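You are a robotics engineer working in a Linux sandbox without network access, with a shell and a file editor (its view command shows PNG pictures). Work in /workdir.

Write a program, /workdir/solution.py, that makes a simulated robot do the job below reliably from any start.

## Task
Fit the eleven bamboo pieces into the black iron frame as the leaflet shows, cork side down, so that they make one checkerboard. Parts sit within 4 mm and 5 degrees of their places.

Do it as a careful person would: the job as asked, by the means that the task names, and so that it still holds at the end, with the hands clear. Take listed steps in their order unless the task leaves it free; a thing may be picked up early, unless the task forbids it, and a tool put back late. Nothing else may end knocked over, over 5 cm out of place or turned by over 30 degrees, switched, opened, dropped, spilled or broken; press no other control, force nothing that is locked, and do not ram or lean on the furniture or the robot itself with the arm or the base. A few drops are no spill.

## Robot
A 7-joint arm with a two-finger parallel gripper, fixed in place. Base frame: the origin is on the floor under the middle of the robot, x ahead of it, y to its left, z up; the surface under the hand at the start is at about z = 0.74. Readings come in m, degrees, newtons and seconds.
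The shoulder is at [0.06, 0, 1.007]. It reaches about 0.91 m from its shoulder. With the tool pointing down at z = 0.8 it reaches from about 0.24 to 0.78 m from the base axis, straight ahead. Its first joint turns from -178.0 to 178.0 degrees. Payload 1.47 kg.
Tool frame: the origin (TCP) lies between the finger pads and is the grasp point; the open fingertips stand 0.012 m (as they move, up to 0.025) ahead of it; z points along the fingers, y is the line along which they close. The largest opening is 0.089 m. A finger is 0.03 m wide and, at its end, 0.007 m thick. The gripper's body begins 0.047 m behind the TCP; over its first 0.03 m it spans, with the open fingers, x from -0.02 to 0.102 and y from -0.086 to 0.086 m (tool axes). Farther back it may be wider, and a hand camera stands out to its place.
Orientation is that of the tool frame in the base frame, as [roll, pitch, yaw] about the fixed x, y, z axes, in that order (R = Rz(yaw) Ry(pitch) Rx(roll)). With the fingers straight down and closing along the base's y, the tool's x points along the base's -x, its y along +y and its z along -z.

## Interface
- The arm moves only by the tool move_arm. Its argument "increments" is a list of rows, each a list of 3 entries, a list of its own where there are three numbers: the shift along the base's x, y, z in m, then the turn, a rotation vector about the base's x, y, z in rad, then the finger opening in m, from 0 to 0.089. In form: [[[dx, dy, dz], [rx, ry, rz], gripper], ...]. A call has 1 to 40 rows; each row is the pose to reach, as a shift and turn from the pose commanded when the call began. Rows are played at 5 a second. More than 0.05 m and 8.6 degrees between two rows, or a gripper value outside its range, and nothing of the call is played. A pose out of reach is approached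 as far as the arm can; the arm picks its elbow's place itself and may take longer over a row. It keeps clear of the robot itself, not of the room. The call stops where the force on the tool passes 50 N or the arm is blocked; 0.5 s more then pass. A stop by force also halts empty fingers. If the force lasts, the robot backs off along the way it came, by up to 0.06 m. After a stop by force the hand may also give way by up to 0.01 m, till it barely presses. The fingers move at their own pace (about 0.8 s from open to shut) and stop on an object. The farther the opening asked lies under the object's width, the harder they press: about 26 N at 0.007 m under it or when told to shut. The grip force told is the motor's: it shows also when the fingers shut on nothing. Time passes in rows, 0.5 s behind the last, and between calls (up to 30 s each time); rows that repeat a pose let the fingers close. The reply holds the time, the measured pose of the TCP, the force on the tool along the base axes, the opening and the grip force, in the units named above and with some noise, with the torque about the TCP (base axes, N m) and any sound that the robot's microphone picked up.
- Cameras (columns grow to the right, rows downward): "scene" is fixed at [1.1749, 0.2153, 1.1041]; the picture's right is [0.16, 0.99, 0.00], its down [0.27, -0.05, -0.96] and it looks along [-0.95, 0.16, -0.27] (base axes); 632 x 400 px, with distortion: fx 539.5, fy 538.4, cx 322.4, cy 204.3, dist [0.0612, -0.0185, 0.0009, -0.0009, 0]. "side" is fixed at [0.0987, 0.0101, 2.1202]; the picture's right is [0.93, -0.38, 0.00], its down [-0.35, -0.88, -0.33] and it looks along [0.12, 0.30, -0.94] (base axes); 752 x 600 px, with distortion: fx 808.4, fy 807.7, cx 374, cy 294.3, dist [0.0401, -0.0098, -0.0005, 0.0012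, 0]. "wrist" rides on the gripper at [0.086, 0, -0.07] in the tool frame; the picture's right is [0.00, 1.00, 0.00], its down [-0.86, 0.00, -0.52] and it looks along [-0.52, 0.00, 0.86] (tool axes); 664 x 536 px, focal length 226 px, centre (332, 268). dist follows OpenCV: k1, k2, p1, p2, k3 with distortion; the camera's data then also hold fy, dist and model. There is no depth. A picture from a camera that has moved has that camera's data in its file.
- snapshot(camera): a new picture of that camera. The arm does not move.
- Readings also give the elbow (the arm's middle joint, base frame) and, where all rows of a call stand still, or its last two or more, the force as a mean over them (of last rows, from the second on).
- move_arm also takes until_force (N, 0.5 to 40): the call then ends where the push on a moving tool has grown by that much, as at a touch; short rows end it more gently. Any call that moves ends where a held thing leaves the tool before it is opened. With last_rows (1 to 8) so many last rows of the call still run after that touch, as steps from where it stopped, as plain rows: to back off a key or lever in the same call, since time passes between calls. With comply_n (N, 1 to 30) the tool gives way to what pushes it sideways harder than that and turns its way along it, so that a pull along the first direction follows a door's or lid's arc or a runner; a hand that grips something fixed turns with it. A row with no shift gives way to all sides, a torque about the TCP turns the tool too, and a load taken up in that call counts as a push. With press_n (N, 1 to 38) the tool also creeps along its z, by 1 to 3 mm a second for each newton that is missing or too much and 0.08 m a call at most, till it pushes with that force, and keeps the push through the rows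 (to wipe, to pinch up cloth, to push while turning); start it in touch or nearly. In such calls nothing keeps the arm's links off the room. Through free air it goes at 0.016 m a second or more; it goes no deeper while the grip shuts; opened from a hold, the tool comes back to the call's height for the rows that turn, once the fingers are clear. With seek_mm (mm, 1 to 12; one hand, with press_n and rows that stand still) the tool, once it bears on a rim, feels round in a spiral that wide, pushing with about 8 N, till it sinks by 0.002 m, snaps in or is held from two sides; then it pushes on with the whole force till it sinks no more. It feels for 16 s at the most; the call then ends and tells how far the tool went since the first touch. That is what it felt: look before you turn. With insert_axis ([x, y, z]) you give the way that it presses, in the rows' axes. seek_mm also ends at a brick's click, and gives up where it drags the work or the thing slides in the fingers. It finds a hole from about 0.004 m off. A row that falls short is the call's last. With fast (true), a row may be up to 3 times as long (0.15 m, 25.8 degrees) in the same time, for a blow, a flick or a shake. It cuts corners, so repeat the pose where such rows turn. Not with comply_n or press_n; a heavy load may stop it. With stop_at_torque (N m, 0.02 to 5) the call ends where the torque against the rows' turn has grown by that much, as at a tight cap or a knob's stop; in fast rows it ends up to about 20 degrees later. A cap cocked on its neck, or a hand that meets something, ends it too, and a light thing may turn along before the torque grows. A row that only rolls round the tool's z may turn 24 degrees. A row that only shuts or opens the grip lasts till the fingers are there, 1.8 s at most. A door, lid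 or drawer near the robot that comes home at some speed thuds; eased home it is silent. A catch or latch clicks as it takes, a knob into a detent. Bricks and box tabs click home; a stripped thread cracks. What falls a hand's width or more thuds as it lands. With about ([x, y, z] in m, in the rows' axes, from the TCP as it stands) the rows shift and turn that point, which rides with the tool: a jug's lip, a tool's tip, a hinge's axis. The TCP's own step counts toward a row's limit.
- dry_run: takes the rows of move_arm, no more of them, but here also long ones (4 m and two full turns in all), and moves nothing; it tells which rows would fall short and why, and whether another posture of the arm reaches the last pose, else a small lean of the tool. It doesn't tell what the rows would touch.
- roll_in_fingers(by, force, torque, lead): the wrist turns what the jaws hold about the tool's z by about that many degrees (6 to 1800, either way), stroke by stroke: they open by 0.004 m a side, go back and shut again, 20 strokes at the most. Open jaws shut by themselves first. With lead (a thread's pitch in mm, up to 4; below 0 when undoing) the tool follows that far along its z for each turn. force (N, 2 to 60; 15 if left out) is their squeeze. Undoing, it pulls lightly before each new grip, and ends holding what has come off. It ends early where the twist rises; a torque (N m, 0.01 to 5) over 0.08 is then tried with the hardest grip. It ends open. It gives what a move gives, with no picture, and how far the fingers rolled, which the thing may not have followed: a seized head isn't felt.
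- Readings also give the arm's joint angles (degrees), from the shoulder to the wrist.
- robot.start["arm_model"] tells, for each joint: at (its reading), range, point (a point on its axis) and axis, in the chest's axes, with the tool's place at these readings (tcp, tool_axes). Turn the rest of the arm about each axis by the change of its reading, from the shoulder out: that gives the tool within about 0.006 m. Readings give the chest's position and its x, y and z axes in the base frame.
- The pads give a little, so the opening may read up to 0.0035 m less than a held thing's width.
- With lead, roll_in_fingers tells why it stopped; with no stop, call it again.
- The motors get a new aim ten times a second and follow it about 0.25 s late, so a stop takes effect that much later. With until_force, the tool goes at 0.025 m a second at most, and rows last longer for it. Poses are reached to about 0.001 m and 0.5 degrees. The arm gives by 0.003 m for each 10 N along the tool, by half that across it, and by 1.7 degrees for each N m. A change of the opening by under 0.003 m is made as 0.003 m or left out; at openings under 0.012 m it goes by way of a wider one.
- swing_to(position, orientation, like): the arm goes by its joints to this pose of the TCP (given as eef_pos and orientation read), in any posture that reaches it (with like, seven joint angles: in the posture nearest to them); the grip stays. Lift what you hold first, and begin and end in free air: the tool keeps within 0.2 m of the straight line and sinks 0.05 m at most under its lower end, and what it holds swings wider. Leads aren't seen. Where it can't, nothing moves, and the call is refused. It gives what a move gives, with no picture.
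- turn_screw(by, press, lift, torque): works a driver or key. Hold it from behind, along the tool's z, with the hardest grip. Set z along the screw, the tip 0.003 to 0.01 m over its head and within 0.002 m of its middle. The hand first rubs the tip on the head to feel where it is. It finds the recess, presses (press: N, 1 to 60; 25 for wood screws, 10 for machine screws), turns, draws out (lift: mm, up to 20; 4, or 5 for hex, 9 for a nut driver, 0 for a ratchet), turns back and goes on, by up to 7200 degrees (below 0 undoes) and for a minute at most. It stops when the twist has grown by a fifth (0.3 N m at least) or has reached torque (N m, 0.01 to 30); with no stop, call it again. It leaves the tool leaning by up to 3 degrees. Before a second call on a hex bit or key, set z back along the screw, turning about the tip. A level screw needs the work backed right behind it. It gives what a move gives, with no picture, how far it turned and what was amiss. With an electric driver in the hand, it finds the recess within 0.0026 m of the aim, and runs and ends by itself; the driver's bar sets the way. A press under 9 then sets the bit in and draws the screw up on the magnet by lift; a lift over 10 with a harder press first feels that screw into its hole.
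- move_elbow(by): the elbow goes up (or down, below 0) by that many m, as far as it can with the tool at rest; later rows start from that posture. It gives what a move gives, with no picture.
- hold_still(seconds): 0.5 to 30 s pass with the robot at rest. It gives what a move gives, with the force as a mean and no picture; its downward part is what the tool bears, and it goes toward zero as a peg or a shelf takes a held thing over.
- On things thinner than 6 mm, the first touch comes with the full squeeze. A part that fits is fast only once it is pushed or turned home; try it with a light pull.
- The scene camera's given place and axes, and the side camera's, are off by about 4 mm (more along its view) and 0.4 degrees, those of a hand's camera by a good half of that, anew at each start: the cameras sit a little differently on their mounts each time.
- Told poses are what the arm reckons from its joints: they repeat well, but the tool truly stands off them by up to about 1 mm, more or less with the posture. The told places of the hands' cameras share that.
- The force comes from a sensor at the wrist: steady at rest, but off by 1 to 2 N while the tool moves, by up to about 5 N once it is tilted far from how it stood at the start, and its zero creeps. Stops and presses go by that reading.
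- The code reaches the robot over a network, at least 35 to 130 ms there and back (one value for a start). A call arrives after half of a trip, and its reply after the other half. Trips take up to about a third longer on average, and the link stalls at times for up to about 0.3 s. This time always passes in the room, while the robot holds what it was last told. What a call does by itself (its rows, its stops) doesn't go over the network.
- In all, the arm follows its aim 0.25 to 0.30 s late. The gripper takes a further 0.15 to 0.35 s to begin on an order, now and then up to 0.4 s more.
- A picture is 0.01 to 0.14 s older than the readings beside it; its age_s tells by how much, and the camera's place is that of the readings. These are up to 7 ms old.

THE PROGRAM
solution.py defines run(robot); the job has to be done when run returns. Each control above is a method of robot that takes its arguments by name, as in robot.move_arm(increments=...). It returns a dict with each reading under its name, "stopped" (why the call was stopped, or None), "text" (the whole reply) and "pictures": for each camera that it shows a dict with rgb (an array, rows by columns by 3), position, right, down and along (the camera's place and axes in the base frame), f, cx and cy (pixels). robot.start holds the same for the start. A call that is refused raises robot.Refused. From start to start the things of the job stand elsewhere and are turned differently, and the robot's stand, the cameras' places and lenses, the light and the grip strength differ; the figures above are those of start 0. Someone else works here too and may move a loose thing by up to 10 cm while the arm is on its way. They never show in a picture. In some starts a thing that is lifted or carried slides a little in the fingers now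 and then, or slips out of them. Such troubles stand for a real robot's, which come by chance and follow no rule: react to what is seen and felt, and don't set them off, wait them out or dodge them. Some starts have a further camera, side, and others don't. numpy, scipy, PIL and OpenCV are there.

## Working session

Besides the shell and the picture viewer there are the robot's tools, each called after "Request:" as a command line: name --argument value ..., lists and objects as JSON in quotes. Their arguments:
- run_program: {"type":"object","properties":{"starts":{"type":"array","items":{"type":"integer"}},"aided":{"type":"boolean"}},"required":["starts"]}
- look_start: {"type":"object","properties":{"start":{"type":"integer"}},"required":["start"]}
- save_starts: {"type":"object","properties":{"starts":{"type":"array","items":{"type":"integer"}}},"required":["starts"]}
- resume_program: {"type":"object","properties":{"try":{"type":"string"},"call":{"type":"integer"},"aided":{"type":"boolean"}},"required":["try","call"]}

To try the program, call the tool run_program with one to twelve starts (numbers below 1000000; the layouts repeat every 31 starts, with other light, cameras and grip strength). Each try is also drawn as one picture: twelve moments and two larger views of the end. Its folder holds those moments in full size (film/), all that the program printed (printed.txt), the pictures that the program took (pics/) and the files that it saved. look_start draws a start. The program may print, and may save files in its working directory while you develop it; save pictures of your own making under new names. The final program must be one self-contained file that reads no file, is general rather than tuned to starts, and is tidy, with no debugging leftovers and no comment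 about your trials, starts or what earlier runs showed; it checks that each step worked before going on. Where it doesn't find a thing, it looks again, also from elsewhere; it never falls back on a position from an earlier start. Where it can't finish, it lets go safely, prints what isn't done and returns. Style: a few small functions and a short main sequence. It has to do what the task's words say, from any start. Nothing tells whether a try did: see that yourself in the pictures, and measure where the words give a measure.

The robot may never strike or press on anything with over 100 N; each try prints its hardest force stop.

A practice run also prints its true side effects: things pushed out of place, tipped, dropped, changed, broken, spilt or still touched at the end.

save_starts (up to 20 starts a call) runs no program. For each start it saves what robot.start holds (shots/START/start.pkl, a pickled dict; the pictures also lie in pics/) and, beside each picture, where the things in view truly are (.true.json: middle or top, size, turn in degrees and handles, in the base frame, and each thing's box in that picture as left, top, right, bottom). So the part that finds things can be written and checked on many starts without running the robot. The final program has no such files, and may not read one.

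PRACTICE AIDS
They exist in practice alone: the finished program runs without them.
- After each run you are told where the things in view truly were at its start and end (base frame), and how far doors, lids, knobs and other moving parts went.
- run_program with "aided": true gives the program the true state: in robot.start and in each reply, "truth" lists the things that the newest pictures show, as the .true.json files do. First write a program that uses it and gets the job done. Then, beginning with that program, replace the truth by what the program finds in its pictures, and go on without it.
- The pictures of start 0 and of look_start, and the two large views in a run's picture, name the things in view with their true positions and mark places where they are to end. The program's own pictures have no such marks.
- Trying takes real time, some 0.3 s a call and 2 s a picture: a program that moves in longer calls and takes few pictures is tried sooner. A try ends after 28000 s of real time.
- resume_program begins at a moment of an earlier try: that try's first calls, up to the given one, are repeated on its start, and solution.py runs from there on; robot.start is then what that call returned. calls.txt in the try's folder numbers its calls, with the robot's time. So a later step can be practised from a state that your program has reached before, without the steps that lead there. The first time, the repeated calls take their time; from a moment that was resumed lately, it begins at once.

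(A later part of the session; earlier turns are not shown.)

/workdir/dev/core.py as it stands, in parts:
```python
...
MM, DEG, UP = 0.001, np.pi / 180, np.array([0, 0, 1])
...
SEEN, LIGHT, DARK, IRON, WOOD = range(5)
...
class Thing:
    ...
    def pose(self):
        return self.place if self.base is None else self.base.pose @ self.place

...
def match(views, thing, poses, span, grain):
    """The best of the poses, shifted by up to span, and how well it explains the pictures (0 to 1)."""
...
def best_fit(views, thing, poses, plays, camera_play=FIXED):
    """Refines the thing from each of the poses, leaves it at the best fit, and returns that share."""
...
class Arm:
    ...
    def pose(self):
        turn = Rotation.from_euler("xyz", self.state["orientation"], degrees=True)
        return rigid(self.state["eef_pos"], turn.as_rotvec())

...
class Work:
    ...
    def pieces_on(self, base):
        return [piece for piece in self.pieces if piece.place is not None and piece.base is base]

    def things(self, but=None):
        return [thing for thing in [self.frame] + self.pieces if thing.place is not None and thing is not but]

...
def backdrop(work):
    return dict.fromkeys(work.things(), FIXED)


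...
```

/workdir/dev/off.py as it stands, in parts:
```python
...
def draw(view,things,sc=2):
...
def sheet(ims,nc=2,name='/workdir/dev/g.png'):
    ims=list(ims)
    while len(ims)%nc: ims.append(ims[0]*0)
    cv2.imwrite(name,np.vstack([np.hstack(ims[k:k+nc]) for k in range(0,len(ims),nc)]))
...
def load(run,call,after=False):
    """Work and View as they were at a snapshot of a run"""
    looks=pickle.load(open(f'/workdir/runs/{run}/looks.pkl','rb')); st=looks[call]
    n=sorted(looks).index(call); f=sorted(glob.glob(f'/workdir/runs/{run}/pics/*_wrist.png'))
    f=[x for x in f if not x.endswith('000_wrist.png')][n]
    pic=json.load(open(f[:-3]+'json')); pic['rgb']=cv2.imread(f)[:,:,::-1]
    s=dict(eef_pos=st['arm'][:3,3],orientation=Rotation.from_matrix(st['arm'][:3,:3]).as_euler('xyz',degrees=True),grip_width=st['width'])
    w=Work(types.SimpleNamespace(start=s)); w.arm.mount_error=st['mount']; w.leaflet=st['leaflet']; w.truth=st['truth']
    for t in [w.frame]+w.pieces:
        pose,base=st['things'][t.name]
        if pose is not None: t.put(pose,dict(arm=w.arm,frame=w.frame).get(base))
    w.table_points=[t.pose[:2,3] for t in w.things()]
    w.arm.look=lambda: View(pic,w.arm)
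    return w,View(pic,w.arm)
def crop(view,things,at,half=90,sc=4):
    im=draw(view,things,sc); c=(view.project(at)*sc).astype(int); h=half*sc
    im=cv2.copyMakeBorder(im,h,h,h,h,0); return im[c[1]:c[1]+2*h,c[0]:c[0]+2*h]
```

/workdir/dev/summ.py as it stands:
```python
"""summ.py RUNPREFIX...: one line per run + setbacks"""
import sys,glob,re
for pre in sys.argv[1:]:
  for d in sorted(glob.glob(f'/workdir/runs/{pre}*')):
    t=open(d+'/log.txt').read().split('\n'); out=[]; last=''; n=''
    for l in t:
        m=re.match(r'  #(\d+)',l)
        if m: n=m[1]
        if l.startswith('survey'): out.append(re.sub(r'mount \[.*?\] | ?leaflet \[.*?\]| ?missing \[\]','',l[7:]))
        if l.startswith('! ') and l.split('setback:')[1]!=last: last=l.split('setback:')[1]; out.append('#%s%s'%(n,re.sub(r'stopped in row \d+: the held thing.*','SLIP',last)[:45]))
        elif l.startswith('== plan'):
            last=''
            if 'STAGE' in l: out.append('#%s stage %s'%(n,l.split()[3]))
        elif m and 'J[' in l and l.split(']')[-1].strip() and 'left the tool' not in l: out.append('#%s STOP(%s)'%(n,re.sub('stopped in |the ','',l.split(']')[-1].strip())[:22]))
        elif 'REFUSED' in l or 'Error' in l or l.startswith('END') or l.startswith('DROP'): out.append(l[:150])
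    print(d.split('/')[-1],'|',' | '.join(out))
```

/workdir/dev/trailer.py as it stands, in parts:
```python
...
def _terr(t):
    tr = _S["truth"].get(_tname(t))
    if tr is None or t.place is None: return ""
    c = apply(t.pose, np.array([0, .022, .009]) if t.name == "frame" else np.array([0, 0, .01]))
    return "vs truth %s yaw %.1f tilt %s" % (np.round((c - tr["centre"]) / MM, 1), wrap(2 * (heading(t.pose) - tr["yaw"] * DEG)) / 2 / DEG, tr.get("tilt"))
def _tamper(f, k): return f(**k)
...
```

Request:
run_program --starts '[1,9,12,15,20,26]' --aided true

```text
start 1: the program ran to its end; ended at 972 s after 589 calls; force stops 0; side effects: none; picture: runs/013_start1/film.png
truly, at the start (base frame, m): iron frame middle [0.562, -0.005, 0.749], turned -94.0 degrees; long bamboo piece middle [0.362, -0.038, 0.75], turned -101.0 degrees; square bamboo piece middle [0.37, -0.217, 0.75], turned -164.0 degrees; corner bamboo piece middle [0.638, -0.235, 0.75], turned 153.0 degrees; hooked bamboo piece middle [0.434, 0.144, 0.75], turned -97.0 degrees; stepped bamboo piece middle [0.342, 0.059, 0.75], turned -171.0 degrees; tee bamboo piece middle [0.41, 0.289, 0.75], turned -37.0 degrees; notched bamboo piece middle [0.593, -0.153, 0.75], turned 18.0 degrees; thick bamboo piece middle [0.54, 0.159, 0.75], turned 89.0 degrees; zigzag bamboo piece middle [0.648, 0.264, 0.75], turned -170.0 degrees; angle bamboo piece middle [0.459, -0.176, 0.75], turned -112.0 degrees; crooked bamboo piece middle [0.532, 0.268, 0.75], turned -28.0 degrees; half corn cob middle [0.378, 0.41, 0.762], turned -100.0 degrees; corn holder middle [0.521, 0.366, 0.749], turned 70.0 degrees; half corn cob middle [0.378, 0.59, 0.762], turned -94.0 degrees; corn holder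 middle [0.504, 0.453, 0.749], turned 30.0 degrees
truly, at the end (base frame, m): iron frame middle [0.562, -0.005, 0.749], turned -94.0 degrees; long bamboo piece middle [0.492, 0.043, 0.758], turned -93.0 degrees; square bamboo piece middle [0.52, -0.003, 0.758], turned -94.0 degrees; corner bamboo piece middle [0.546, 0.058, 0.758], turned -95.0 degrees; hooked bamboo piece middle [0.508, -0.023, 0.758], turned -94.0 degrees; stepped bamboo piece middle [0.577, 0.057, 0.758], turned -94.0 degrees; tee bamboo piece middle [0.546, -0.067, 0.758], turned -94.0 degrees; notched bamboo piece middle [0.578, -0.059, 0.758], turned -94.0 degrees; thick bamboo piece middle [0.504, -0.064, 0.758], turned -94.0 degrees; zigzag bamboo piece middle [0.574, 0.025, 0.758], turned -94.0 degrees; angle bamboo piece middle [0.535, 0.048, 0.758], turned -94.0 degrees; crooked bamboo piece middle [0.571, -0.017, 0.758], turned -94.0 degrees; leaflet middle [0.787, -0.01, 0.873], turned -90.0 degrees; corn holder middle [0.521, 0.366, 0.749], turned 70.0 degrees; half corn cob middle [0.378, 0.41, 0.762], turned -100.0 degrees; corn holder middle [0.616, 0.407, 0.749], turned 105.0 degrees
calls 589 seated 11 cpu 92

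start 9: the program ran to its end; ended at 398 s after 239 calls; force stops 0; side effects: none; picture: runs/013_start9/film.png
truly, at the start (base frame, m): iron frame middle [0.461, 0.573, 0.749], turned 2.0 degrees; long bamboo piece middle [0.292, 0.369, 0.75], turned -85.0 degrees; square bamboo piece middle [0.513, 0.346, 0.75], turned -46.0 degrees; corner bamboo piece middle [0.586, 0.402, 0.75], turned 56.0 degrees; hooked bamboo piece middle [0.188, 0.518, 0.75], turned -87.0 degrees; stepped bamboo piece middle [0.658, 0.602, 0.75], turned -86.0 degrees; tee bamboo piece middle [0.294, 0.515, 0.75], turned 70.0 degrees; notched bamboo piece middle [0.654, 0.528, 0.75], turned 9.0 degrees; thick bamboo piece middle [0.431, 0.385, 0.75], turned -57.0 degrees; zigzag bamboo piece middle [0.264, 0.626, 0.75], turned -5.0 degrees; angle bamboo piece middle [0.678, 0.399, 0.75], turned 82.0 degrees; crooked bamboo piece middle [0.19, 0.368, 0.75], turned -58.0 degrees; half corn cob middle [0.04, 0.378, 0.762], turned -10.0 degrees; half corn cob middle [-0.14, 0.378, 0.762], turned -4.0 degrees; corn holder middle [-0.003, 0.504, 0.749], turned 120.0 degrees; corn holder middle [0.084, 0.52, 0.749], turned 160.0 degrees
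truly, at the end (base frame, m): iron frame middle [0.461, 0.573, 0.749], turned 2.0 degrees; long bamboo piece middle [0.422, 0.497, 0.758], turned 3.0 degrees; square bamboo piece middle [0.462, 0.53, 0.758], turned 3.0 degrees; corner bamboo piece middle [0.398, 0.549, 0.758], turned 2.0 degrees; hooked bamboo piece middle [0.484, 0.521, 0.758], turned 2.0 degrees; stepped bamboo piece middle [0.397, 0.58, 0.758], turned 2.0 degrees; tee bamboo piece middle [0.524, 0.564, 0.758], turned 1.0 degrees; notched bamboo piece middle [0.513, 0.595, 0.758], turned 3.0 degrees; thick bamboo piece middle [0.526, 0.522, 0.758], turned 3.0 degrees; zigzag bamboo piece middle [0.429, 0.582, 0.758], turned 3.0 degrees; angle bamboo piece middle [0.409, 0.539, 0.758], turned 3.0 degrees; crooked bamboo piece middle [0.47, 0.583, 0.758], turned 3.0 degrees; leaflet middle [0.46, 0.787, 0.873], turned 0.0 degrees; corn holder middle [0.084, 0.52, 0.749], turned 160.0 degrees; half corn cob middle [0.04, 0.378, 0.762], turned -10.0 degrees; corn holder middle [0.043, 0.616, 0.749], turned -165.0 degrees
calls 239 seated 11 cpu 28

start 12: the program ran to its end; ended at 402 s after 227 calls; force stops 0; side effects: none; picture: runs/013_start12/film.png
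truly, at the start (base frame, m): iron frame middle [0.406, 0.517, 0.749], turned 1.0 degrees; long bamboo piece middle [0.386, 0.363, 0.75], turned -45.0 degrees; square bamboo piece middle [0.668, 0.465, 0.75], turned -125.0 degrees; corner bamboo piece middle [0.365, 0.281, 0.75], turned 19.0 degrees; hooked bamboo piece middle [0.258, 0.305, 0.75], turned 142.0 degrees; stepped bamboo piece middle [0.604, 0.337, 0.75], turned -162.0 degrees; tee bamboo piece middle [0.204, 0.446, 0.75], turned -147.0 degrees; notched bamboo piece middle [0.578, 0.467, 0.75], turned -164.0 degrees; thick bamboo piece middle [0.22, 0.551, 0.75], turned -159.0 degrees; zigzag bamboo piece middle [0.118, 0.542, 0.75], turned -100.0 degrees; angle bamboo piece middle [0.663, 0.624, 0.75], turned -158.0 degrees; crooked bamboo piece middle [0.16, 0.326, 0.75], turned -95.0 degrees; corn holder middle [0.034, 0.47, 0.749], turned 160.0 degrees; corn holder middle [-0.007, 0.566, 0.749], turned -165.0 degrees; corn holder middle [-0.053, 0.454, 0.749], turned 120.0 degrees; half corn cob middle [-0.01, 0.328, 0.762], turned -10.0 degrees
truly, at the end (base frame, m): iron frame middle [0.406, 0.517, 0.749], turned 1.0 degrees; long bamboo piece middle [0.364, 0.442, 0.758], turned 1.0 degrees; square bamboo piece middle [0.405, 0.474, 0.758], turned 0.0 degrees; corner bamboo piece middle [0.342, 0.495, 0.758], turned 0.0 degrees; hooked bamboo piece middle [0.427, 0.464, 0.758], turned 0.0 degrees; stepped bamboo piece middle [0.342, 0.526, 0.758], turned 0.0 degrees; tee bamboo piece middle [0.468, 0.506, 0.758], turned 0.0 degrees; notched bamboo piece middle [0.458, 0.538, 0.758], turned 1.0 degrees; thick bamboo piece middle [0.469, 0.464, 0.758], turned 0.0 degrees; zigzag bamboo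 piece middle [0.374, 0.526, 0.758], turned 0.0 degrees; angle bamboo piece middle [0.353, 0.485, 0.758], turned 0.0 degrees; crooked bamboo piece middle [0.416, 0.527, 0.758], turned 1.0 degrees; leaflet middle [0.389, 0.729, 0.873], turned -1.0 degrees; corn holder middle [0.034, 0.47, 0.749], turned 160.0 degrees; corn holder middle [-0.007, 0.566, 0.749], turned -165.0 degrees; half corn cob middle [-0.01, 0.328, 0.762], turned -10.0 degrees
calls 227 seated 11 cpu 35

start 15: the program ran to its end; ended at 483 s after 279 calls; force stops 0; side effects: none; picture: runs/013_start15/film.png
truly, at the start (base frame, m): iron frame middle [0.518, 0.51, 0.749], turned 85.0 degrees; long bamboo piece middle [0.438, 0.331, 0.75], turned -87.0 degrees; square bamboo piece middle [0.495, 0.362, 0.75], turned -177.0 degrees; corner bamboo piece middle [0.712, 0.295, 0.75], turned -2.0 degrees; hooked bamboo piece middle [0.576, 0.318, 0.75], turned -100.0 degrees; stepped bamboo piece middle [0.695, 0.368, 0.75], turned 42.0 degrees; tee bamboo piece middle [0.329, 0.367, 0.75], turned -127.0 degrees; notched bamboo piece middle [0.69, 0.579, 0.75], turned -24.0 degrees; thick bamboo piece middle [0.36, 0.484, 0.75], turned 116.0 degrees; zigzag bamboo piece middle [0.189, 0.555, 0.75], turned -130.0 degrees; angle bamboo piece middle [0.697, 0.461, 0.75], turned 74.0 degrees; crooked bamboo piece middle [0.176, 0.329, 0.75], turned -87.0 degrees
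truly, at the end (base frame, m): iron frame middle [0.518, 0.51, 0.749], turned 85.0 degrees; long bamboo piece middle [0.589, 0.461, 0.758], turned 85.0 degrees; square bamboo piece middle [0.561, 0.506, 0.758], turned 85.0 degrees; corner bamboo piece middle [0.533, 0.445, 0.758], turned 85.0 degrees; hooked bamboo piece middle [0.573, 0.526, 0.758], turned 85.0 degrees; stepped bamboo piece middle [0.502, 0.448, 0.758], turned 84.0 degrees; tee bamboo piece middle [0.536, 0.572, 0.758], turned 84.0 degrees; notched bamboo piece middle [0.503, 0.564, 0.758], turned 86.0 degrees; thick bamboo piece middle [0.577, 0.568, 0.758], turned 85.0 degrees; zigzag bamboo piece middle [0.506, 0.48, 0.758], turned 85.0 degrees; angle bamboo piece middle [0.546, 0.454, 0.758], turned 85.0 degrees; crooked bamboo piece middle [0.51, 0.522, 0.758], turned 85.0 degrees; leaflet middle [0.466, 0.731, 0.873], turned -1.0 degrees; corn holder middle [0.084, 0.47, 0.749], turned 160.0 degrees; corn holder middle [0.043, 0.566, 0.749], turned -165.0 degrees; half corn cob middle [0.04, 0.328, 0.762], turned -10.0 degrees
calls 279 seated 11 cpu 33

start 20: the program ran to its end; ended at 550 s after 316 calls; force stops 0; side effects: none; picture: runs/013_start20/film.png
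truly, at the start (base frame, m): iron frame middle [0.722, -0.049, 0.749], turned -95.0 degrees; long bamboo piece middle [0.773, 0.132, 0.75], turned -111.0 degrees; square bamboo piece middle [0.61, 0.096, 0.75], turned 148.0 degrees; corner bamboo piece middle [0.708, -0.214, 0.75], turned 158.0 degrees; hooked bamboo piece middle [0.648, 0.274, 0.75], turned -4.0 degrees; stepped bamboo piece middle [0.819, -0.217, 0.75], turned -101.0 degrees; tee bamboo piece middle [0.528, 0.045, 0.75], turned -15.0 degrees; notched bamboo piece middle [0.606, -0.215, 0.75], turned -61.0 degrees; thick bamboo piece middle [0.823, 0.303, 0.75], turned 61.0 degrees; zigzag bamboo piece middle [0.673, 0.183, 0.75], turned 29.0 degrees; angle bamboo piece middle [0.491, -0.162, 0.75], turned 74.0 degrees; crooked bamboo piece middle [0.509, 0.314, 0.75], turned -21.0 degrees
truly, at the end (base frame, m): iron frame middle [0.722, -0.049, 0.749], turned -95.0 degrees; long bamboo piece middle [0.651, -0.001, 0.758], turned -94.0 degrees; square bamboo piece middle [0.679, -0.045, 0.758], turned 85.0 degrees; corner bamboo piece middle [0.705, 0.015, 0.758], turned -95.0 degrees; hooked bamboo piece middle [0.667, -0.066, 0.758], turned -94.0 degrees; stepped bamboo piece middle [0.737, 0.013, 0.758], turned -95.0 degrees; tee bamboo piece middle [0.706, -0.111, 0.758], turned -94.0 degrees; notched bamboo piece middle [0.738, -0.103, 0.758], turned -95.0 degrees; thick bamboo piece middle [0.664, -0.107, 0.758], turned -95.0 degrees; zigzag bamboo piece middle [0.734, -0.019, 0.758], turned -95.0 degrees; angle bamboo piece middle [0.694, 0.006, 0.758], turned -95.0 degrees; crooked bamboo piece middle [0.73, -0.06, 0.758], turned -94.0 degrees; leaflet middle [0.937, 0.04, 0.873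], turned -90.0 degrees
calls 316 seated 11 cpu 47

start 26: the program ran to its end; ended at 448 s after 258 calls; force stops 0; side effects: none; picture: runs/013_start26/film.png
truly, at the start (base frame, m): iron frame middle [0.422, 0.516, 0.749], turned -4.0 degrees; long bamboo piece middle [0.402, 0.321, 0.75], turned 66.0 degrees; square bamboo piece middle [0.635, 0.286, 0.75], turned 59.0 degrees; corner bamboo piece middle [0.49, 0.321, 0.75], turned 117.0 degrees; hooked bamboo piece middle [0.186, 0.416, 0.75], turned 102.0 degrees; stepped bamboo piece middle [0.581, 0.506, 0.75], turned -50.0 degrees; tee bamboo piece middle [0.324, 0.351, 0.75], turned 171.0 degrees; notched bamboo piece middle [0.667, 0.59, 0.75], turned 77.0 degrees; thick bamboo piece middle [0.205, 0.54, 0.75], turned -33.0 degrees; zigzag bamboo piece middle [0.119, 0.668, 0.75], turned 93.0 degrees; angle bamboo piece middle [0.609, 0.385, 0.75], turned 147.0 degrees; crooked bamboo piece middle [0.149, 0.291, 0.75], turned -136.0 degrees; corn holder middle [0.034, 0.47, 0.749], turned 160.0 degrees; corn holder middle [-0.053, 0.454, 0.749], turned 120.0 degrees; half corn cob middle [-0.01, 0.328, 0.762], turned -10.0 degrees; corn holder middle [-0.007, 0.566, 0.749], turned -165.0 degrees
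truly, at the end (base frame, m): iron frame middle [0.422, 0.516, 0.749], turned -4.0 degrees; long bamboo piece middle [0.374, 0.444, 0.758], turned -4.0 degrees; square bamboo piece middle [0.419, 0.473, 0.758], turned 176.0 degrees; corner bamboo piece middle [0.357, 0.497, 0.758], turned -4.0 degrees; hooked bamboo piece middle [0.439, 0.461, 0.758], turned -4.0 degrees; stepped bamboo piece middle [0.36, 0.529, 0.758], turned -4.0 degrees; tee bamboo piece middle [0.483, 0.501, 0.758], turned -4.0 degrees; notched bamboo piece middle [0.475, 0.532, 0.758], turned -4.0 degrees; thick bamboo piece middle [0.481, 0.459, 0.758], turned -3.0 degrees; zigzag bamboo piece middle [0.391, 0.527, 0.758], turned -3.0 degrees; angle bamboo piece middle [0.367, 0.487, 0.758], turned -3.0 degrees; crooked bamboo piece middle [0.433, 0.524, 0.758], turned -4.0 degrees; leaflet middle [0.413, 0.746, 0.873], turned -2.0 degrees; corn holder middle [0.034, 0.47, 0.749], turned 160.0 degrees; corn holder middle [-0.007, 0.566, 0.749], turned -165.0 degrees; half corn cob middle [-0.01, 0.328, 0.762], turned -10.0 degrees
calls 258 seated 11 cpu 38
```

```bash
cd /workdir/dev; cp core.py core_v4.py; python summ.py 013
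```

```text
013_start1 |  | #18 SLIP | #192 piece 10 has slid in the fingers | #196 STOP(row 5: force on tool c) | #210 STOP(row 11: force on tool ) | #216 STOP(row 11: force on tool ) | #217 piece 10 did not go in | #221 STOP(row 8: force on tool c) | #251 STOP(row 10: force on tool ) | #257 STOP(row 11: force on tool ) | #258 piece 10 did not go in | #262 STOP(row 8: force on tool c) | #291 STOP(row 10: force on tool ) | #299 STOP(row 11: force on tool ) | #300 piece 10 did not go in | #304 STOP(row 9: force on tool c) | #331 STOP(row 11: force on tool ) | #339 STOP(row 10: force on tool ) | #340 piece 10 did not go in | #369 STOP(row 10: force on tool ) | #376 STOP(row 11: force on tool ) | #377 piece 10 did not go in | #404 STOP(row 10: force on tool ) | #418 STOP(row 9: force on tool c) | #419 piece 10 did not go in | #457 piece 10 did not go in | #461 STOP(row 9: force on tool c) | #484 STOP(row 10: force on tool ) | #493 STOP(row 10: force on tool ) | #494 piece 10 did not go in | #508 piece 9 does not sit in its slot | #524 piece 9 has slid in the fingers | #528 STOP(row 8: force on tool c) | END seated 11
013_start12 |  | #118 stage 7 | #127 STOP(row 8: force on tool c) | END seated 11
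013_start15 |  | #72 stage 4 | #79 SLIP | #87 stage 4 | #96 STOP(row 9: force on tool c) | #107 piece 4 has slid in the fingers | #111 STOP(row 7: force on tool c) | #161 piece 6 has slid in the fingers | END seated 11
013_start20 |  | #124 SLIP | #138 SLIP | #173 piece 8 has slid in the fingers | #177 STOP(row 6: force on tool c) | #189 piece 8 has slid in the fingers | #193 STOP(row 8: force on tool c) | #204 SLIP | #257 SLIP | #280 stage 11 | END seated 11
013_start26 |  | #19 piece 1 has slid in the fingers | #24 STOP(row 8: force on tool c) | #89 stage 4 | #155 piece 7 is not where it was | END seated 11
013_start9 |  missing ['piece 8'] | #17 stage 1 | #24 SLIP | #157 STOP(row 3: force on tool c) | END seated 11
```

```bash
cd /workdir/dev; cat > lg.py <<'E'
"""lg.py RUN from to [all]: log lines between two calls"""
import sys,re
n=0
for l in open(f'/workdir/runs/{sys.argv[1]}/log.txt'):
    m=re.match(r'  #(\d+)',l)
    if m: n=int(m[1])
    if int(sys.argv[2])<=n<=int(sys.argv[3]):
        if m and len(sys.argv)<5 and 'stopped' not in l and 'snap' not in l: continue
        l=re.sub(r' J\[.*?\]','',l); l=re.sub(r'stopped in (row \d+): the (\w+ \w+).*',r'STOP \1 \2',l); l=l.replace('vs truth','tr').replace("{'until_force': ",'{')
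        print(l.rstrip()[:190])
E
python lg.py 013_start1 165 232
```

```text
  #169 snapshot
 > check_seats
    fit frame n1 0.94 moved [0.01 0.06 -0.05 | 0.05 -0.01 0.05]  tr [ 0.3 -0.4 -0.1] yaw -0.2 tilt 0 mytilt 0
    seats 1:0.1,0.4,-0.4 2:0.5,0.2,0.0 3:0.3,-0.2,0.2 4:0.3,-0.2,-0.1 5:0.0,0.2,-0.0 6:0.4,0.5,0.7 7:-0.3,0.2,-0.2 8:0.3,-0.1,-0.1
    fit piece 8 n1 0.87 moved [-0.04 -0.07 -0.08 | -0.08 0.10 -0.10] slot [0.39 -0.14 -0.08 | -0.09 -0.08 -0.22] tr [ 0.3  0.3 -0.2] yaw 0.6 tilt 0 mytilt 0
== plan piece 9 cost 1.7 width 20 grip [ 0.  0. 33.]: r0.31 az-7 turn-94 lean0 -> r0.43 az6 turn-100 lean-0 SLOT (2.1s)
 > measure_piece
  #171 snapshot
    fit piece 9 n2 0.92 moved [0.04 -0.24 0.07 | 0.00 -0.00 0.08]  tr [0.8 0.1 0.1] yaw -0.0 tilt 0 mytilt 0
 > take
 > insert
  #177 snapshot
    fit piece 9 n1 0.95 moved [0.19 0.08 -0.31 | 0.06 0.01 -0.01]  tr [-0.2  0.3 -0.2] yaw 0.7 tilt 1 mytilt 0
    fit frame n1 0.91 moved [0.03 -0.15 0.01 | 0.04 -0.01 -0.04]  tr [ 0.3 -0.6  0. ] yaw -0.2 tilt 0 mytilt 0
    seats 1:0.1,0.4,-0.3 2:0.5,0.3,0.1 3:0.3,-0.2,0.3 4:0.3,-0.1,-0.1 5:-0.1,0.2,-0.2 6:0.2,0.5,0.7 7:-0.2,0.1,-0.2 8:0.5,-0.1,-0.4
    way in [0.00 -2.25 0.00 | -0.00 -0.00 0.00]
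  #184 snapshot
 > check_seats
    fit frame n1 0.88 moved [0.05 -0.02 0.10 | 0.02 0.00 -0.03]  tr [ 0.4 -0.7  0.1] yaw -0.3 tilt 0 mytilt 0
    seats 1:0.1,0.3,-0.3 2:0.6,0.2,0.1 3:0.4,-0.2,0.3 4:0.2,-0.2,-0.1 5:-0.1,0.2,-0.2 6:0.2,0.6,0.7 7:-0.2,0.2,-0.2 8:0.6,0.3,-0.4 9:-0.1,0.1,-0.1
    fit piece 9 n1 0.84 moved [0.36 0.04 0.01 | 0.14 0.03 -0.80] slot [-0.20 0.44 0.01 | -0.04 0.14 -0.89] tr [ 0.6 -0.1  0.2] yaw -0.1 tilt 0 mytilt 0
== plan piece 10 cost 2.3 width 20 grip [10.  8. 33.]: r0.40 az19 turn-27 lean0 -> r0.46 az-4 turn-0 lean-0 SLOT (1.5s)
 > measure_piece
  #186 snapshot
    fit piece 10 n2 0.94 moved [-0.00 0.22 0.00 | 0.00 -0.00 -0.05]  tr [0.4 0.5 0. ] yaw -0.4 tilt 0 mytilt 0
 > take
 > insert
  #192 snapshot
    fit piece 10 n1 0.58 moved [-1.44 0.23 4.49 | 1.39 17.74 -0.06]  tr [ 3.7 -0.1 14.3] yaw 0.5 tilt 10 mytilt 18
! insert setback: piece 10 has slid in the fingers
! next_step setback: piece 10 has slid in the fingers
 > recover
 > set_down
    resting place [ 0.509 -0.171  0.74 ] hand [  0.49 -21.92   0.77  11.92   0.    -0.  ] 1.6s
  #196 move n9 {3} t338 pos [0.5155, -0.1828, 0.7855] ori [-179.9, 0.2, -9.7] g20.4/20 F[-0.1, -0.2, -0.5] STOP row 5 force on
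== plan piece 10 cost 2.3 width 20 grip [10.  8. 33.]: r0.49 az-22 turn12 lean0 -> r0.46 az-4 turn-0 lean-0 SLOT (1.5s)
 > measure_piece
  #202 snapshot
    fit piece 10 n2 0.94 moved [-1.52 -0.37 0.04 | -0.00 0.00 -0.23]  tr [0.6 0.4 0. ] yaw -0.2 tilt 0 mytilt 0
 > take
 > insert
  #208 snapshot
    fit piece 10 n1 0.92 moved [0.01 0.05 -0.25 | -0.00 -0.03 0.00]  tr [ 0.9 -0.4  0.2] yaw -0.2 tilt 0 mytilt 0
    fit frame n1 0.62 moved [0.28 0.40 -0.27 | 0.07 -0.01 -0.01]  tr [ 0.6 -0.3 -0.3] yaw -0.3 tilt 0 mytilt 0
    fit frame n2 0.62 moved [0.30 0.40 -0.26 | 0.07 -0.01 -0.01]  tr [ 0.7 -0.3 -0.3] yaw -0.3 tilt 0 mytilt 0
    seats 1:-0.3,0.4,-0.3 2:0.3,0.5,0.2 3:0.4,0.5,0.2 4:0.3,-0.1,-0.2 5:0.1,0.1,-0.1 6:0.0,0.9,0.4 7:0.3,0.8,0.6 8:1.0,0.7,-0.4 9:-0.7,0.2,-0.8
    way in [1.00 -3.75 0.00 | -0.00 0.00 0.25]
  #210 move n11 {10} t360 pos [0.5113, -0.0341, 0.8001] ori [-180.0, 0.0, -3.9] g20.4/20 F[-0.1, -0.2, -0.4] STOP row 11 force on
  #213 snapshot
    fit piece 10 n1 0.92 moved [-0.16 -0.06 0.93 | 0.13 1.65 0.01]  tr [ 0.2  0.3 -0.2] yaw -0.4 tilt 2 mytilt 2
    fit frame n1 0.86 moved [-0.03 -0.33 -0.33 | 0.03 -0.01 -0.00]  tr [ 0.4 -0.6 -0.3] yaw -0.2 tilt 0 mytilt 0
    seats 1:-0.2,0.8,-0.3 2:0.4,0.9,-0.1 3:0.5,0.7,-0.0 4:0.5,0.1,-0.3 5:0.1,0.2,-0.1 6:0.0,1.2,0.2 7:0.3,1.0,0.8 8:1.1,1.0,-0.4 9:-1.2,0.1,-0.7
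    way in [1.00 -3.50 0.00 | -0.00 -0.00 0.25]
  #216 move n11 {10} t368 pos [0.5104, -0.0342, 0.8] ori [180.0, -1.7, -3.8] g20.4/20 F[0.0, -0.4, 0.0] STOP row 11 force on
! insert setback: piece 10 did not go in
! next_step setback: piece 10 did not go in
 > recover
 > set_down
    resting place [ 0.509 -0.171  0.74 ] hand [ 4.900e-01 -2.194e+01  7.700e-01  1.193e+01  1.620e+00 -1.000e-02] 1.7s
  #221 move n8 {3} t377 pos [0.5151, -0.1831, 0.7737] ori [-179.9, -1.5, -10.3] g20.4/20 F[-0.5, -0.1, 0.4] STOP row 8 force on
 > inspect
  #227 snapshot
  #229 snapshot
  #231 snapshot
 > check_seats
    fit frame n1 0.85 moved [0.44 0.14 -0.34 | 0.06 -0.00 -0.07]  tr [ 0.6 -0.4 -0.3] yaw -0.1 tilt 0 mytilt 0
    seats 1:0.1,0.6,-0.3 2:0.6,0.7,-0.0 3:0.6,0.7,0.1 4:0.4,0.1,-0.3 5:0.2,0.3,-0.1 6:0.3,1.2,0.3 7:0.7,0.9,0.9 8:1.3,1.1,-0.2 9:-2.1,0.3,-0.6
    fit piece 1 n1 0.90 moved [-0.10 -0.10 0.05 | -0.05 0.19 -0.03] slot [0.25 0.48 0.05 | -0.19 -0.06 -0.33] tr [ 0.2 -0.5 -0.2] yaw -0.5 tilt 0 mytilt 0
    fit piece 2 n1 0.86 moved [-0.04 -0.06 0.04 | 0.02 -0.04 0.16] slot [0.67 0.64 0.04 | 0.04 0.02 0.14] tr [ 1.  -0.3 -0.2] yaw -0.1 tilt 0 mytilt 0
    fit piece 3 n1 0.83 moved [-0.05 -0.03 -0.07 | -0.02 0.17 0.05] slot [0.67 0.60 -0.07 | -0.17 -0.04 0.13] tr [ 0.9 -0.2 -0.4] yaw -0.1 tilt 0 mytilt 0
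    fit piece 4 n1 0.95 moved [-0.07 -0.06 -0.08 | -0.14 0.29 -0.02] slot [0.51 0.03 -0.08 | -0.28 -0.16 -0.30] tr [ 0.7  0.4 -0.4] yaw -0.5 tilt 0 mytilt 0
    fit piece 5 n1 0.88 moved [0.08 -0.08 -0.20 | -0.07 -0.14 0.14] slot [0.26 0.37 -0.20 | 0.14 -0.06 0.08] tr [ 0.8 -0.6 -0.6] yaw -0.1 tilt 0 mytilt 0
    fit piece 6 n1 0.88 moved [-0.14 -0.29 0.01 | -0.09 0.12 -0.50] slot [0.59 1.07 0.01 | -0.11 -0.10 -0.22] tr [ 0.3  0.5 -0.2] yaw 0.6 tilt 0 mytilt 0
    fit piece 7 n1 0.91 moved [0.17 -0.30 -0.09 | 0.41 0.28 -0.89] slot [1.00 1.13 -0.09 | -0.30 0.39 -0.02] tr [ 0.1  0.3 -0.3] yaw -0.2 tilt 0 mytilt 1
    fit piece 8 n1 0.82 moved [0.06 -0.10 0.01 | -0.05 -0.05 0.26] slot [1.43 1.20 0.01 | 0.06 -0.04 0.02] tr [ 0.8  0.3 -0.3] yaw -0.2 tilt 0 mytilt 0
    fit piece 9 n1 0.70 moved [0.59 0.07 -0.44 | -0.97 0.23 0.96] slot [-2.19 0.89 -0.44 | -0.16 -0.99 0.34] tr [ 1.4 20.3 -0.7] yaw -0.9 tilt 0 mytilt 1
== plan piece 10 cost 2.8 width 20 grip [-18. -21.  33.]: r0.46 az-19 turn-81 lean0 -> r0.43 az-0 turn-94 lean-0 SLOT (1.6s)
```

```bash
cd /workdir/dev; cat > sh.py <<'E'
"""sh.py RUN calls... : pictures with model outlines"""
from off import *
run=sys.argv[1]; looks=pickle.load(open(f'/workdir/runs/{run}/looks.pkl','rb')); ims=[]
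for call in map(int,sys.argv[2:]):
    call=max(k for k in looks if k<=call); w,v=load(run,call)
    im=draw(v,w.things(),2)[:860,140:1190]; im=cv2.resize(im,None,fx=.55,fy=.55,interpolation=cv2.INTER_AREA)
    cv2.putText(im,str(call),(5,20),0,.7,(255,255,0),2); ims.append(im)
sheet(ims,2)
E
python sh.py 013_start1 184 192 208 229; python lg.py 013_start1 190 196 all | grep "#"; python - <<'E'
import pickle
l=pickle.load(open('/workdir/runs/013_start1/looks.pkl','rb'))
for k in (184,186,192,202,208,213,227): print(k,l[k]['truth']['long bamboo piece']['centre'],l[k]['truth']['hooked bamboo piece'])
E
```

```text
  #190 move n3  t328 pos [0.4403, 0.133, 0.8167] ori [-179.7, 0.2, -7.6] g20.4/20 F[-0.4, 0.0, -0.7]
  #191 move n7  t330 pos [0.5134, -0.034, 0.8164] ori [179.8, 0.1, -4.5] g20.4/20 F[-0.7, 0.3, 1.0]
  #192 snapshot
  #193 move n1  t331 pos [0.5127, -0.0334, 0.8309] ori [179.7, -0.1, -4.5] g20.4/20 F[-0.3, -0.3, -0.3]
  #194 move n6  t335 pos [0.5152, -0.1832, 0.8164] ori [-179.9, 0.2, -9.8] g20.4/20 F[-0.3, 0.0, -0.4]
  #195 move n6 {3} t337 pos [0.5151, -0.1832, 0.7887] ori [-179.9, 0.3, -9.8] g20.4/20 F[-0.4, 0.1, 1.4]
  #196 move n9 {3} t338 pos [0.5155, -0.1828, 0.7855] ori [-179.9, 0.2, -9.7] g20.4/20 F[-0.1, -0.2, -0.5] STOP row 5 force on
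184 [0.491, 0.042, 0.758] {'name': 'hooked bamboo piece', 'centre': [0.434, 0.144, 0.75], 'size': [0.041, 0.062, 0.02], 'yaw': -97.0, 'tilt': 0, 'foot_top_z': [0.74, 0.76]}
186 [0.491, 0.042, 0.758] {'name': 'hooked bamboo piece', 'centre': [0.434, 0.144, 0.75], 'size': [0.041, 0.062, 0.02], 'yaw': -97.0, 'tilt': 0, 'foot_top_z': [0.74, 0.76]}
192 [0.49, 0.023, 0.758] {'name': 'hooked bamboo piece', 'centre': [0.505, -0.023, 0.783], 'size': [0.041, 0.062, 0.02], 'yaw': -95.0, 'tilt': 10, 'foot_top_z': [0.767, 0.798]}
202 [0.49, 0.023, 0.758] {'name': 'hooked bamboo piece', 'centre': [0.507, -0.172, 0.75], 'size': [0.041, 0.062, 0.02], 'yaw': -100.0, 'tilt': 0, 'foot_top_z': [0.74, 0.76]}
208 [0.49, 0.023, 0.758] {'name': 'hooked bamboo piece', 'centre': [0.507, -0.023, 0.792], 'size': [0.041, 0.062, 0.02], 'yaw': -94.0, 'tilt': 0, 'foot_top_z': [0.782, 0.802]}
213 [0.49, 0.024, 0.758] {'name': 'hooked bamboo piece', 'centre': [0.508, -0.023, 0.794], 'size': [0.041, 0.062, 0.02], 'yaw': -94.0, 'tilt': 2, 'foot_top_z': [0.782, 0.805]}
227 [0.491, 0.024, 0.758] {'name': 'hooked bamboo piece', 'centre': [0.509, -0.171, 0.75], 'size': [0.041, 0.062, 0.02], 'yaw': -100.0, 'tilt': 0, 'foot_top_z': [0.74, 0.76]}
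```

View /workdir/dev/g.png

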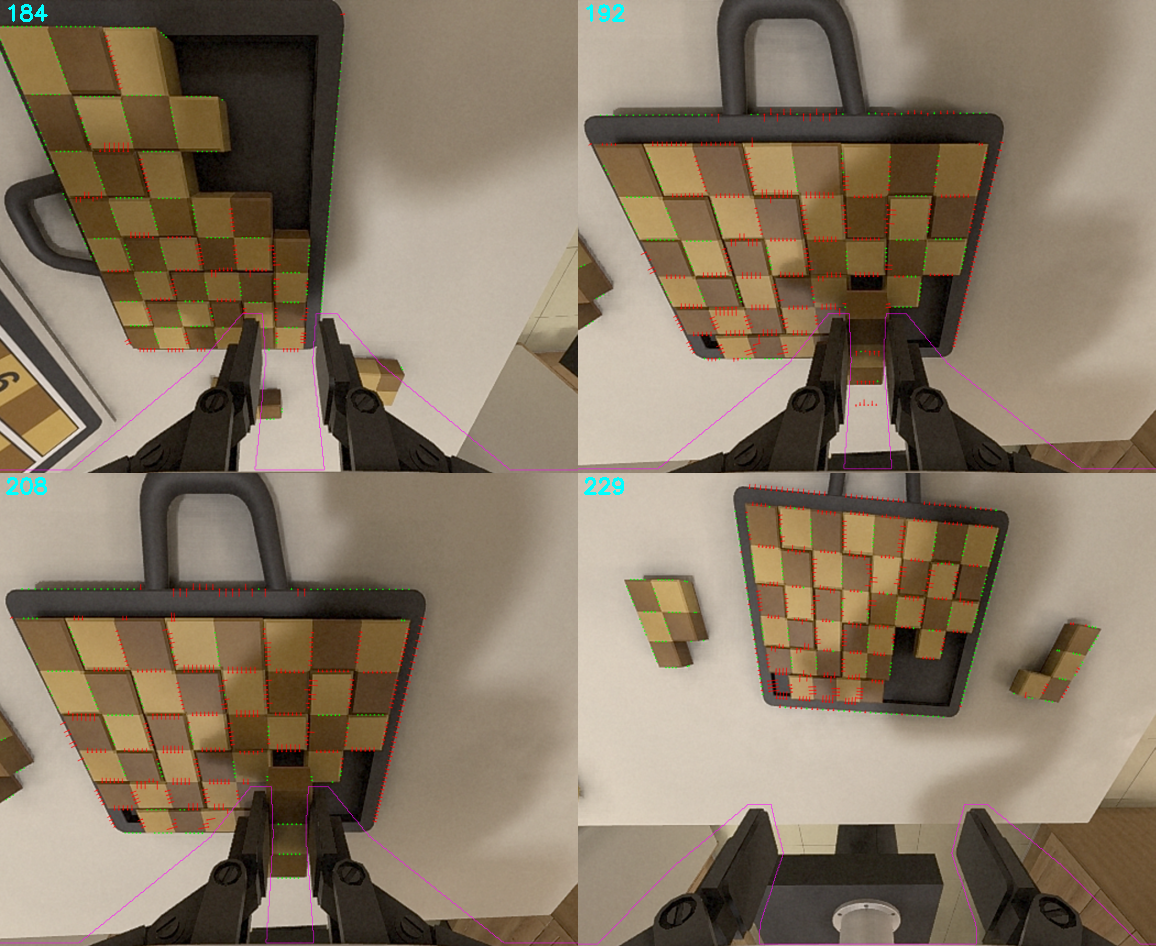

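```bash
cd /workdir/dev; for r in 1 15 20 26; do grep -h -B1 "insert setback: piece .* has slid" ../runs/013_start$r/log.txt | grep fit | cut -c1-150; done; echo; python lg.py 013_start9 150 160 all | cut -c1-170; echo; for r in 1 9 15 20; do grep -h -A22 "held thing left" ../runs/013_start$r/log.txt | grep "held thing\|fit piece\|stock" | sed 's/ori.*stopped in//; s/: the held.*//' | cut -c1-150; done
```

```text
    fit piece 10 n1 0.58 moved [-1.44 0.23 4.49 | 1.39 17.74 -0.06]  vs truth [ 3.7 -0.1 14.3] yaw 0.5 tilt 10 mytilt 18
    fit piece 9 n1 0.29 moved [1.73 0.09 -0.21 | 0.04 0.25 0.04]  vs truth [0.6 0.4 0.1] yaw -2.1 tilt 4 mytilt 0
    fit piece 4 n1 0.92 moved [-0.02 0.03 -1.13 | 4.05 -0.37 -0.01]  vs truth [-0.5 -0.4  1. ] yaw 0.0 tilt 5 mytilt 4
    fit piece 6 n1 0.50 moved [-0.71 0.17 1.19 | 0.05 0.55 0.02]  vs truth [0.2 0.3 0.9] yaw -0.2 tilt 0 mytilt 0
    fit piece 8 n1 0.29 moved [-0.30 -0.85 -1.29 | -0.46 0.03 0.01]  vs truth [ 0.4 -0.8  7.4] yaw 0.1 tilt 1 mytilt 1
    fit piece 8 n1 0.93 moved [0.07 -1.27 -3.39 | 0.40 -0.02 -0.01]  vs truth [-0.2 -1.8  2.2] yaw 0.2 tilt 0 mytilt 1
    fit piece 1 n1 0.64 moved [-0.34 0.06 0.15 | -0.05 0.01 0.01]  vs truth [ 0.5 -0.2 -0.1] yaw 0.0 tilt 0 mytilt 0

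  #150 move n3  t254 pos [0.3831, 0.5116, 0.8088] ori [179.8, -15.8, 3.0] g20.4/22 F[0.0, -0.6, 0.1]
  #151 move n3  t255 pos [0.3836, 0.5113, 0.8098] ori [179.8, -15.8, 3.0] g20.4/22 F[-0.3, -0.6, 0.0]
  #152 move n3  t256 pos [0.3838, 0.5122, 0.8091] ori [179.8, -15.8, 3.0] g20.4/22 F[0.4, -1.1, -0.2]
  #153 move n3  t257 pos [0.3838, 0.5123, 0.8088] ori [179.8, -15.8, 3.0] g20.4/22 F[0.3, -0.7, 0.0]
  #154 move n3  t258 pos [0.3833, 0.5119, 0.809] ori [179.8, -15.8, 3.0] g20.4/22 F[0.1, -1.0, -0.1]
  #155 move n11 {10} t261 pos [0.3841, 0.512, 0.7985] ori [179.8, -15.8, 3.0] g20.4/22 F[0.4, -0.8, 0.1]
  #156 move n3  t262 pos [0.383, 0.5165, 0.7982] ori [-180.0, -16.2, 2.1] g20.4/22 F[1.8, -1.1, 0.5]
  #157 move n3 {6} t264 pos [0.383, 0.5166, 0.7947] ori [-180.0, -16.1, 2.2] g20.4/22 F[0.7, -1.5, 0.4] STOP row 3 force on
  #158 move n3  t265 pos [0.3828, 0.5167, 0.7946] ori [-180.0, -16.1, 2.2] g28.4/0 F[0.4, -1.2, -0.1]
  #159 move n2  t266 pos [0.3824, 0.5167, 0.8297] ori [-180.0, -16.0, 2.2] g28.4/0 F[0.0, -1.1, 0.0]
  #160 snapshot
 > check_seats
    fit frame n1 0.89 moved [-0.05 -0.09 -0.30 | -0.09 -0.02 -0.06]  tr [-0.3  0.3 -0.3] yaw 0.3 tilt 0 mytilt 0
    seats 1:-0.7,0.1,-0.2 2:-0.7,0.1,0.3 3:-1.1,-0.1,0.6 4:-0.0,-0.1,0.7 5:-0.2,-0.2,0.1 6:-0.7,0.3,-0.3 7:-0.5,0.5,0.1
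    fit piece 7 n1 0.85 moved [-0.13 -0.10 0.25 | -0.13 0.01 0.29] slot [-0.61 0.39 0.25 | -0.13 0.01 0.39] tr [ 0.   0.1 -0. ] yaw -0.3 tilt 0 mytilt 0
== plan piece 8 cost 2.2 width 42 grip [ 0.  0. 32.]: r0.57 az37 turn-83 lean0 -> r0.67 az53 turn-51 lean-0 SLOT (1.5s)

  #18 move n12  t37 pos [0.3478, 0.0624, 0.8155]  row 1
! insert setback: stopped in row 1
! next_step setback: stopped in row 1
    stock missing []
    fit piece 1 n2 0.96 moved [0.15 -0.19 0.04 | 0.00 0.00 -0.05]  vs truth [ 0.1 -0.7  0. ] yaw -0.1 tilt 0 mytilt 0
  #24 move n8  t50 pos [0.5225, 0.4607, 0.8166]  row 6
! set_down setback: stopped in row 6
! next_step setback: stopped in row 6
    stock missing []
    fit piece 1 n2 0.79 moved [-0.25 0.03 -0.00 | -0.00 -0.00 -0.10]  vs truth [-0.5 -0.2 -0. ] yaw 0.5 tilt 0 mytilt 0
  #79 move n3  t142 pos [0.685, 0.5662, 0.8129]  row 3
! take setback: stopped in row 3
! next_step setback: stopped in row 3
    stock missing []
    fit piece 4 n2 0.89 moved [0.30 -0.22 0.10 | -0.00 0.00 -0.14]  vs truth [ 0.5 -0.6  0.1] yaw 0.4 tilt 0 mytilt 0
  #124 move n22  t221 pos [0.563, -0.133, 0.8166]  row 7
! insert setback: stopped in row 7
! next_step setback: stopped in row 7
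    stock missing []
    fit piece 7 n2 0.97 moved [0.02 0.18 0.27 | -0.00 0.00 0.14]  vs truth [0.3 0.  0.3] yaw 0.0 tilt 0 mytilt 0
  #138 move n3  t245 pos [0.539, -0.1545, 0.8165]  row 3
! take setback: stopped in row 3
! next_step setback: stopped in row 3
    stock missing []
    fit piece 7 n2 0.96 moved [-0.04 0.37 0.26 | -0.00 0.00 0.22]  vs truth [ 0.2 -0.4  0.3] yaw 0.2 tilt 0 mytilt 0
  #204 move n5  t357 pos [0.6445, -0.0448, 0.8157]  row 3
! insert setback: stopped in row 3
! next_step setback: stopped in row 3
    stock missing []
    fit piece 8 n2 0.93 moved [0.38 0.19 0.04 | -0.00 -0.00 0.16]  vs truth [0.  0.1 0. ] yaw -0.1 tilt 0 mytilt 0
  #257 move n3  t444 pos [0.6599, 0.2802, 0.8164]  row 3
! take setback: stopped in row 3
! next_step setback: stopped in row 3
    stock missing []
    fit piece 10 n2 0.83 moved [-0.39 -0.23 -0.03 | 0.00 0.00 0.17]  vs truth [ 0.4 -0.6 -0. ] yaw 0.3 tilt 0 mytilt 0
```

```bash
cd /workdir/dev; cat > t16.py <<'E'
from off import *
ims=[]
for run,call in [('013_start15',161),('013_start26',19),('013_start1',524)]:
    looks=pickle.load(open(f'/workdir/runs/{run}/looks.pkl','rb')); call=max(k for k in looks if k<=call)
    w,v=load(run,call)
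    p=w.pieces_on(w.arm)[0]; c=abs(p.place[1,:3]); print(best_fit([v],p,[p.pose],backdrop(w)|{p:np.r_[3*MM-2*MM*c,.2*DEG+3*DEG*c]}))
    at=p.pose[:3,3]; a=crop(v,w.things(),at,half=100,sc=2)
    v.rgb=255*np.dstack([0*v.layers[0],v.layers[LIGHT],v.layers[DARK]])
    ims.append(np.vstack([a,crop(v,[w.frame],at,half=100,sc=2)]))
sheet(ims,3)
E
python t16.py
```

```text
0.5010994833935593
0.6437543984590917
0.29401822806680156
```

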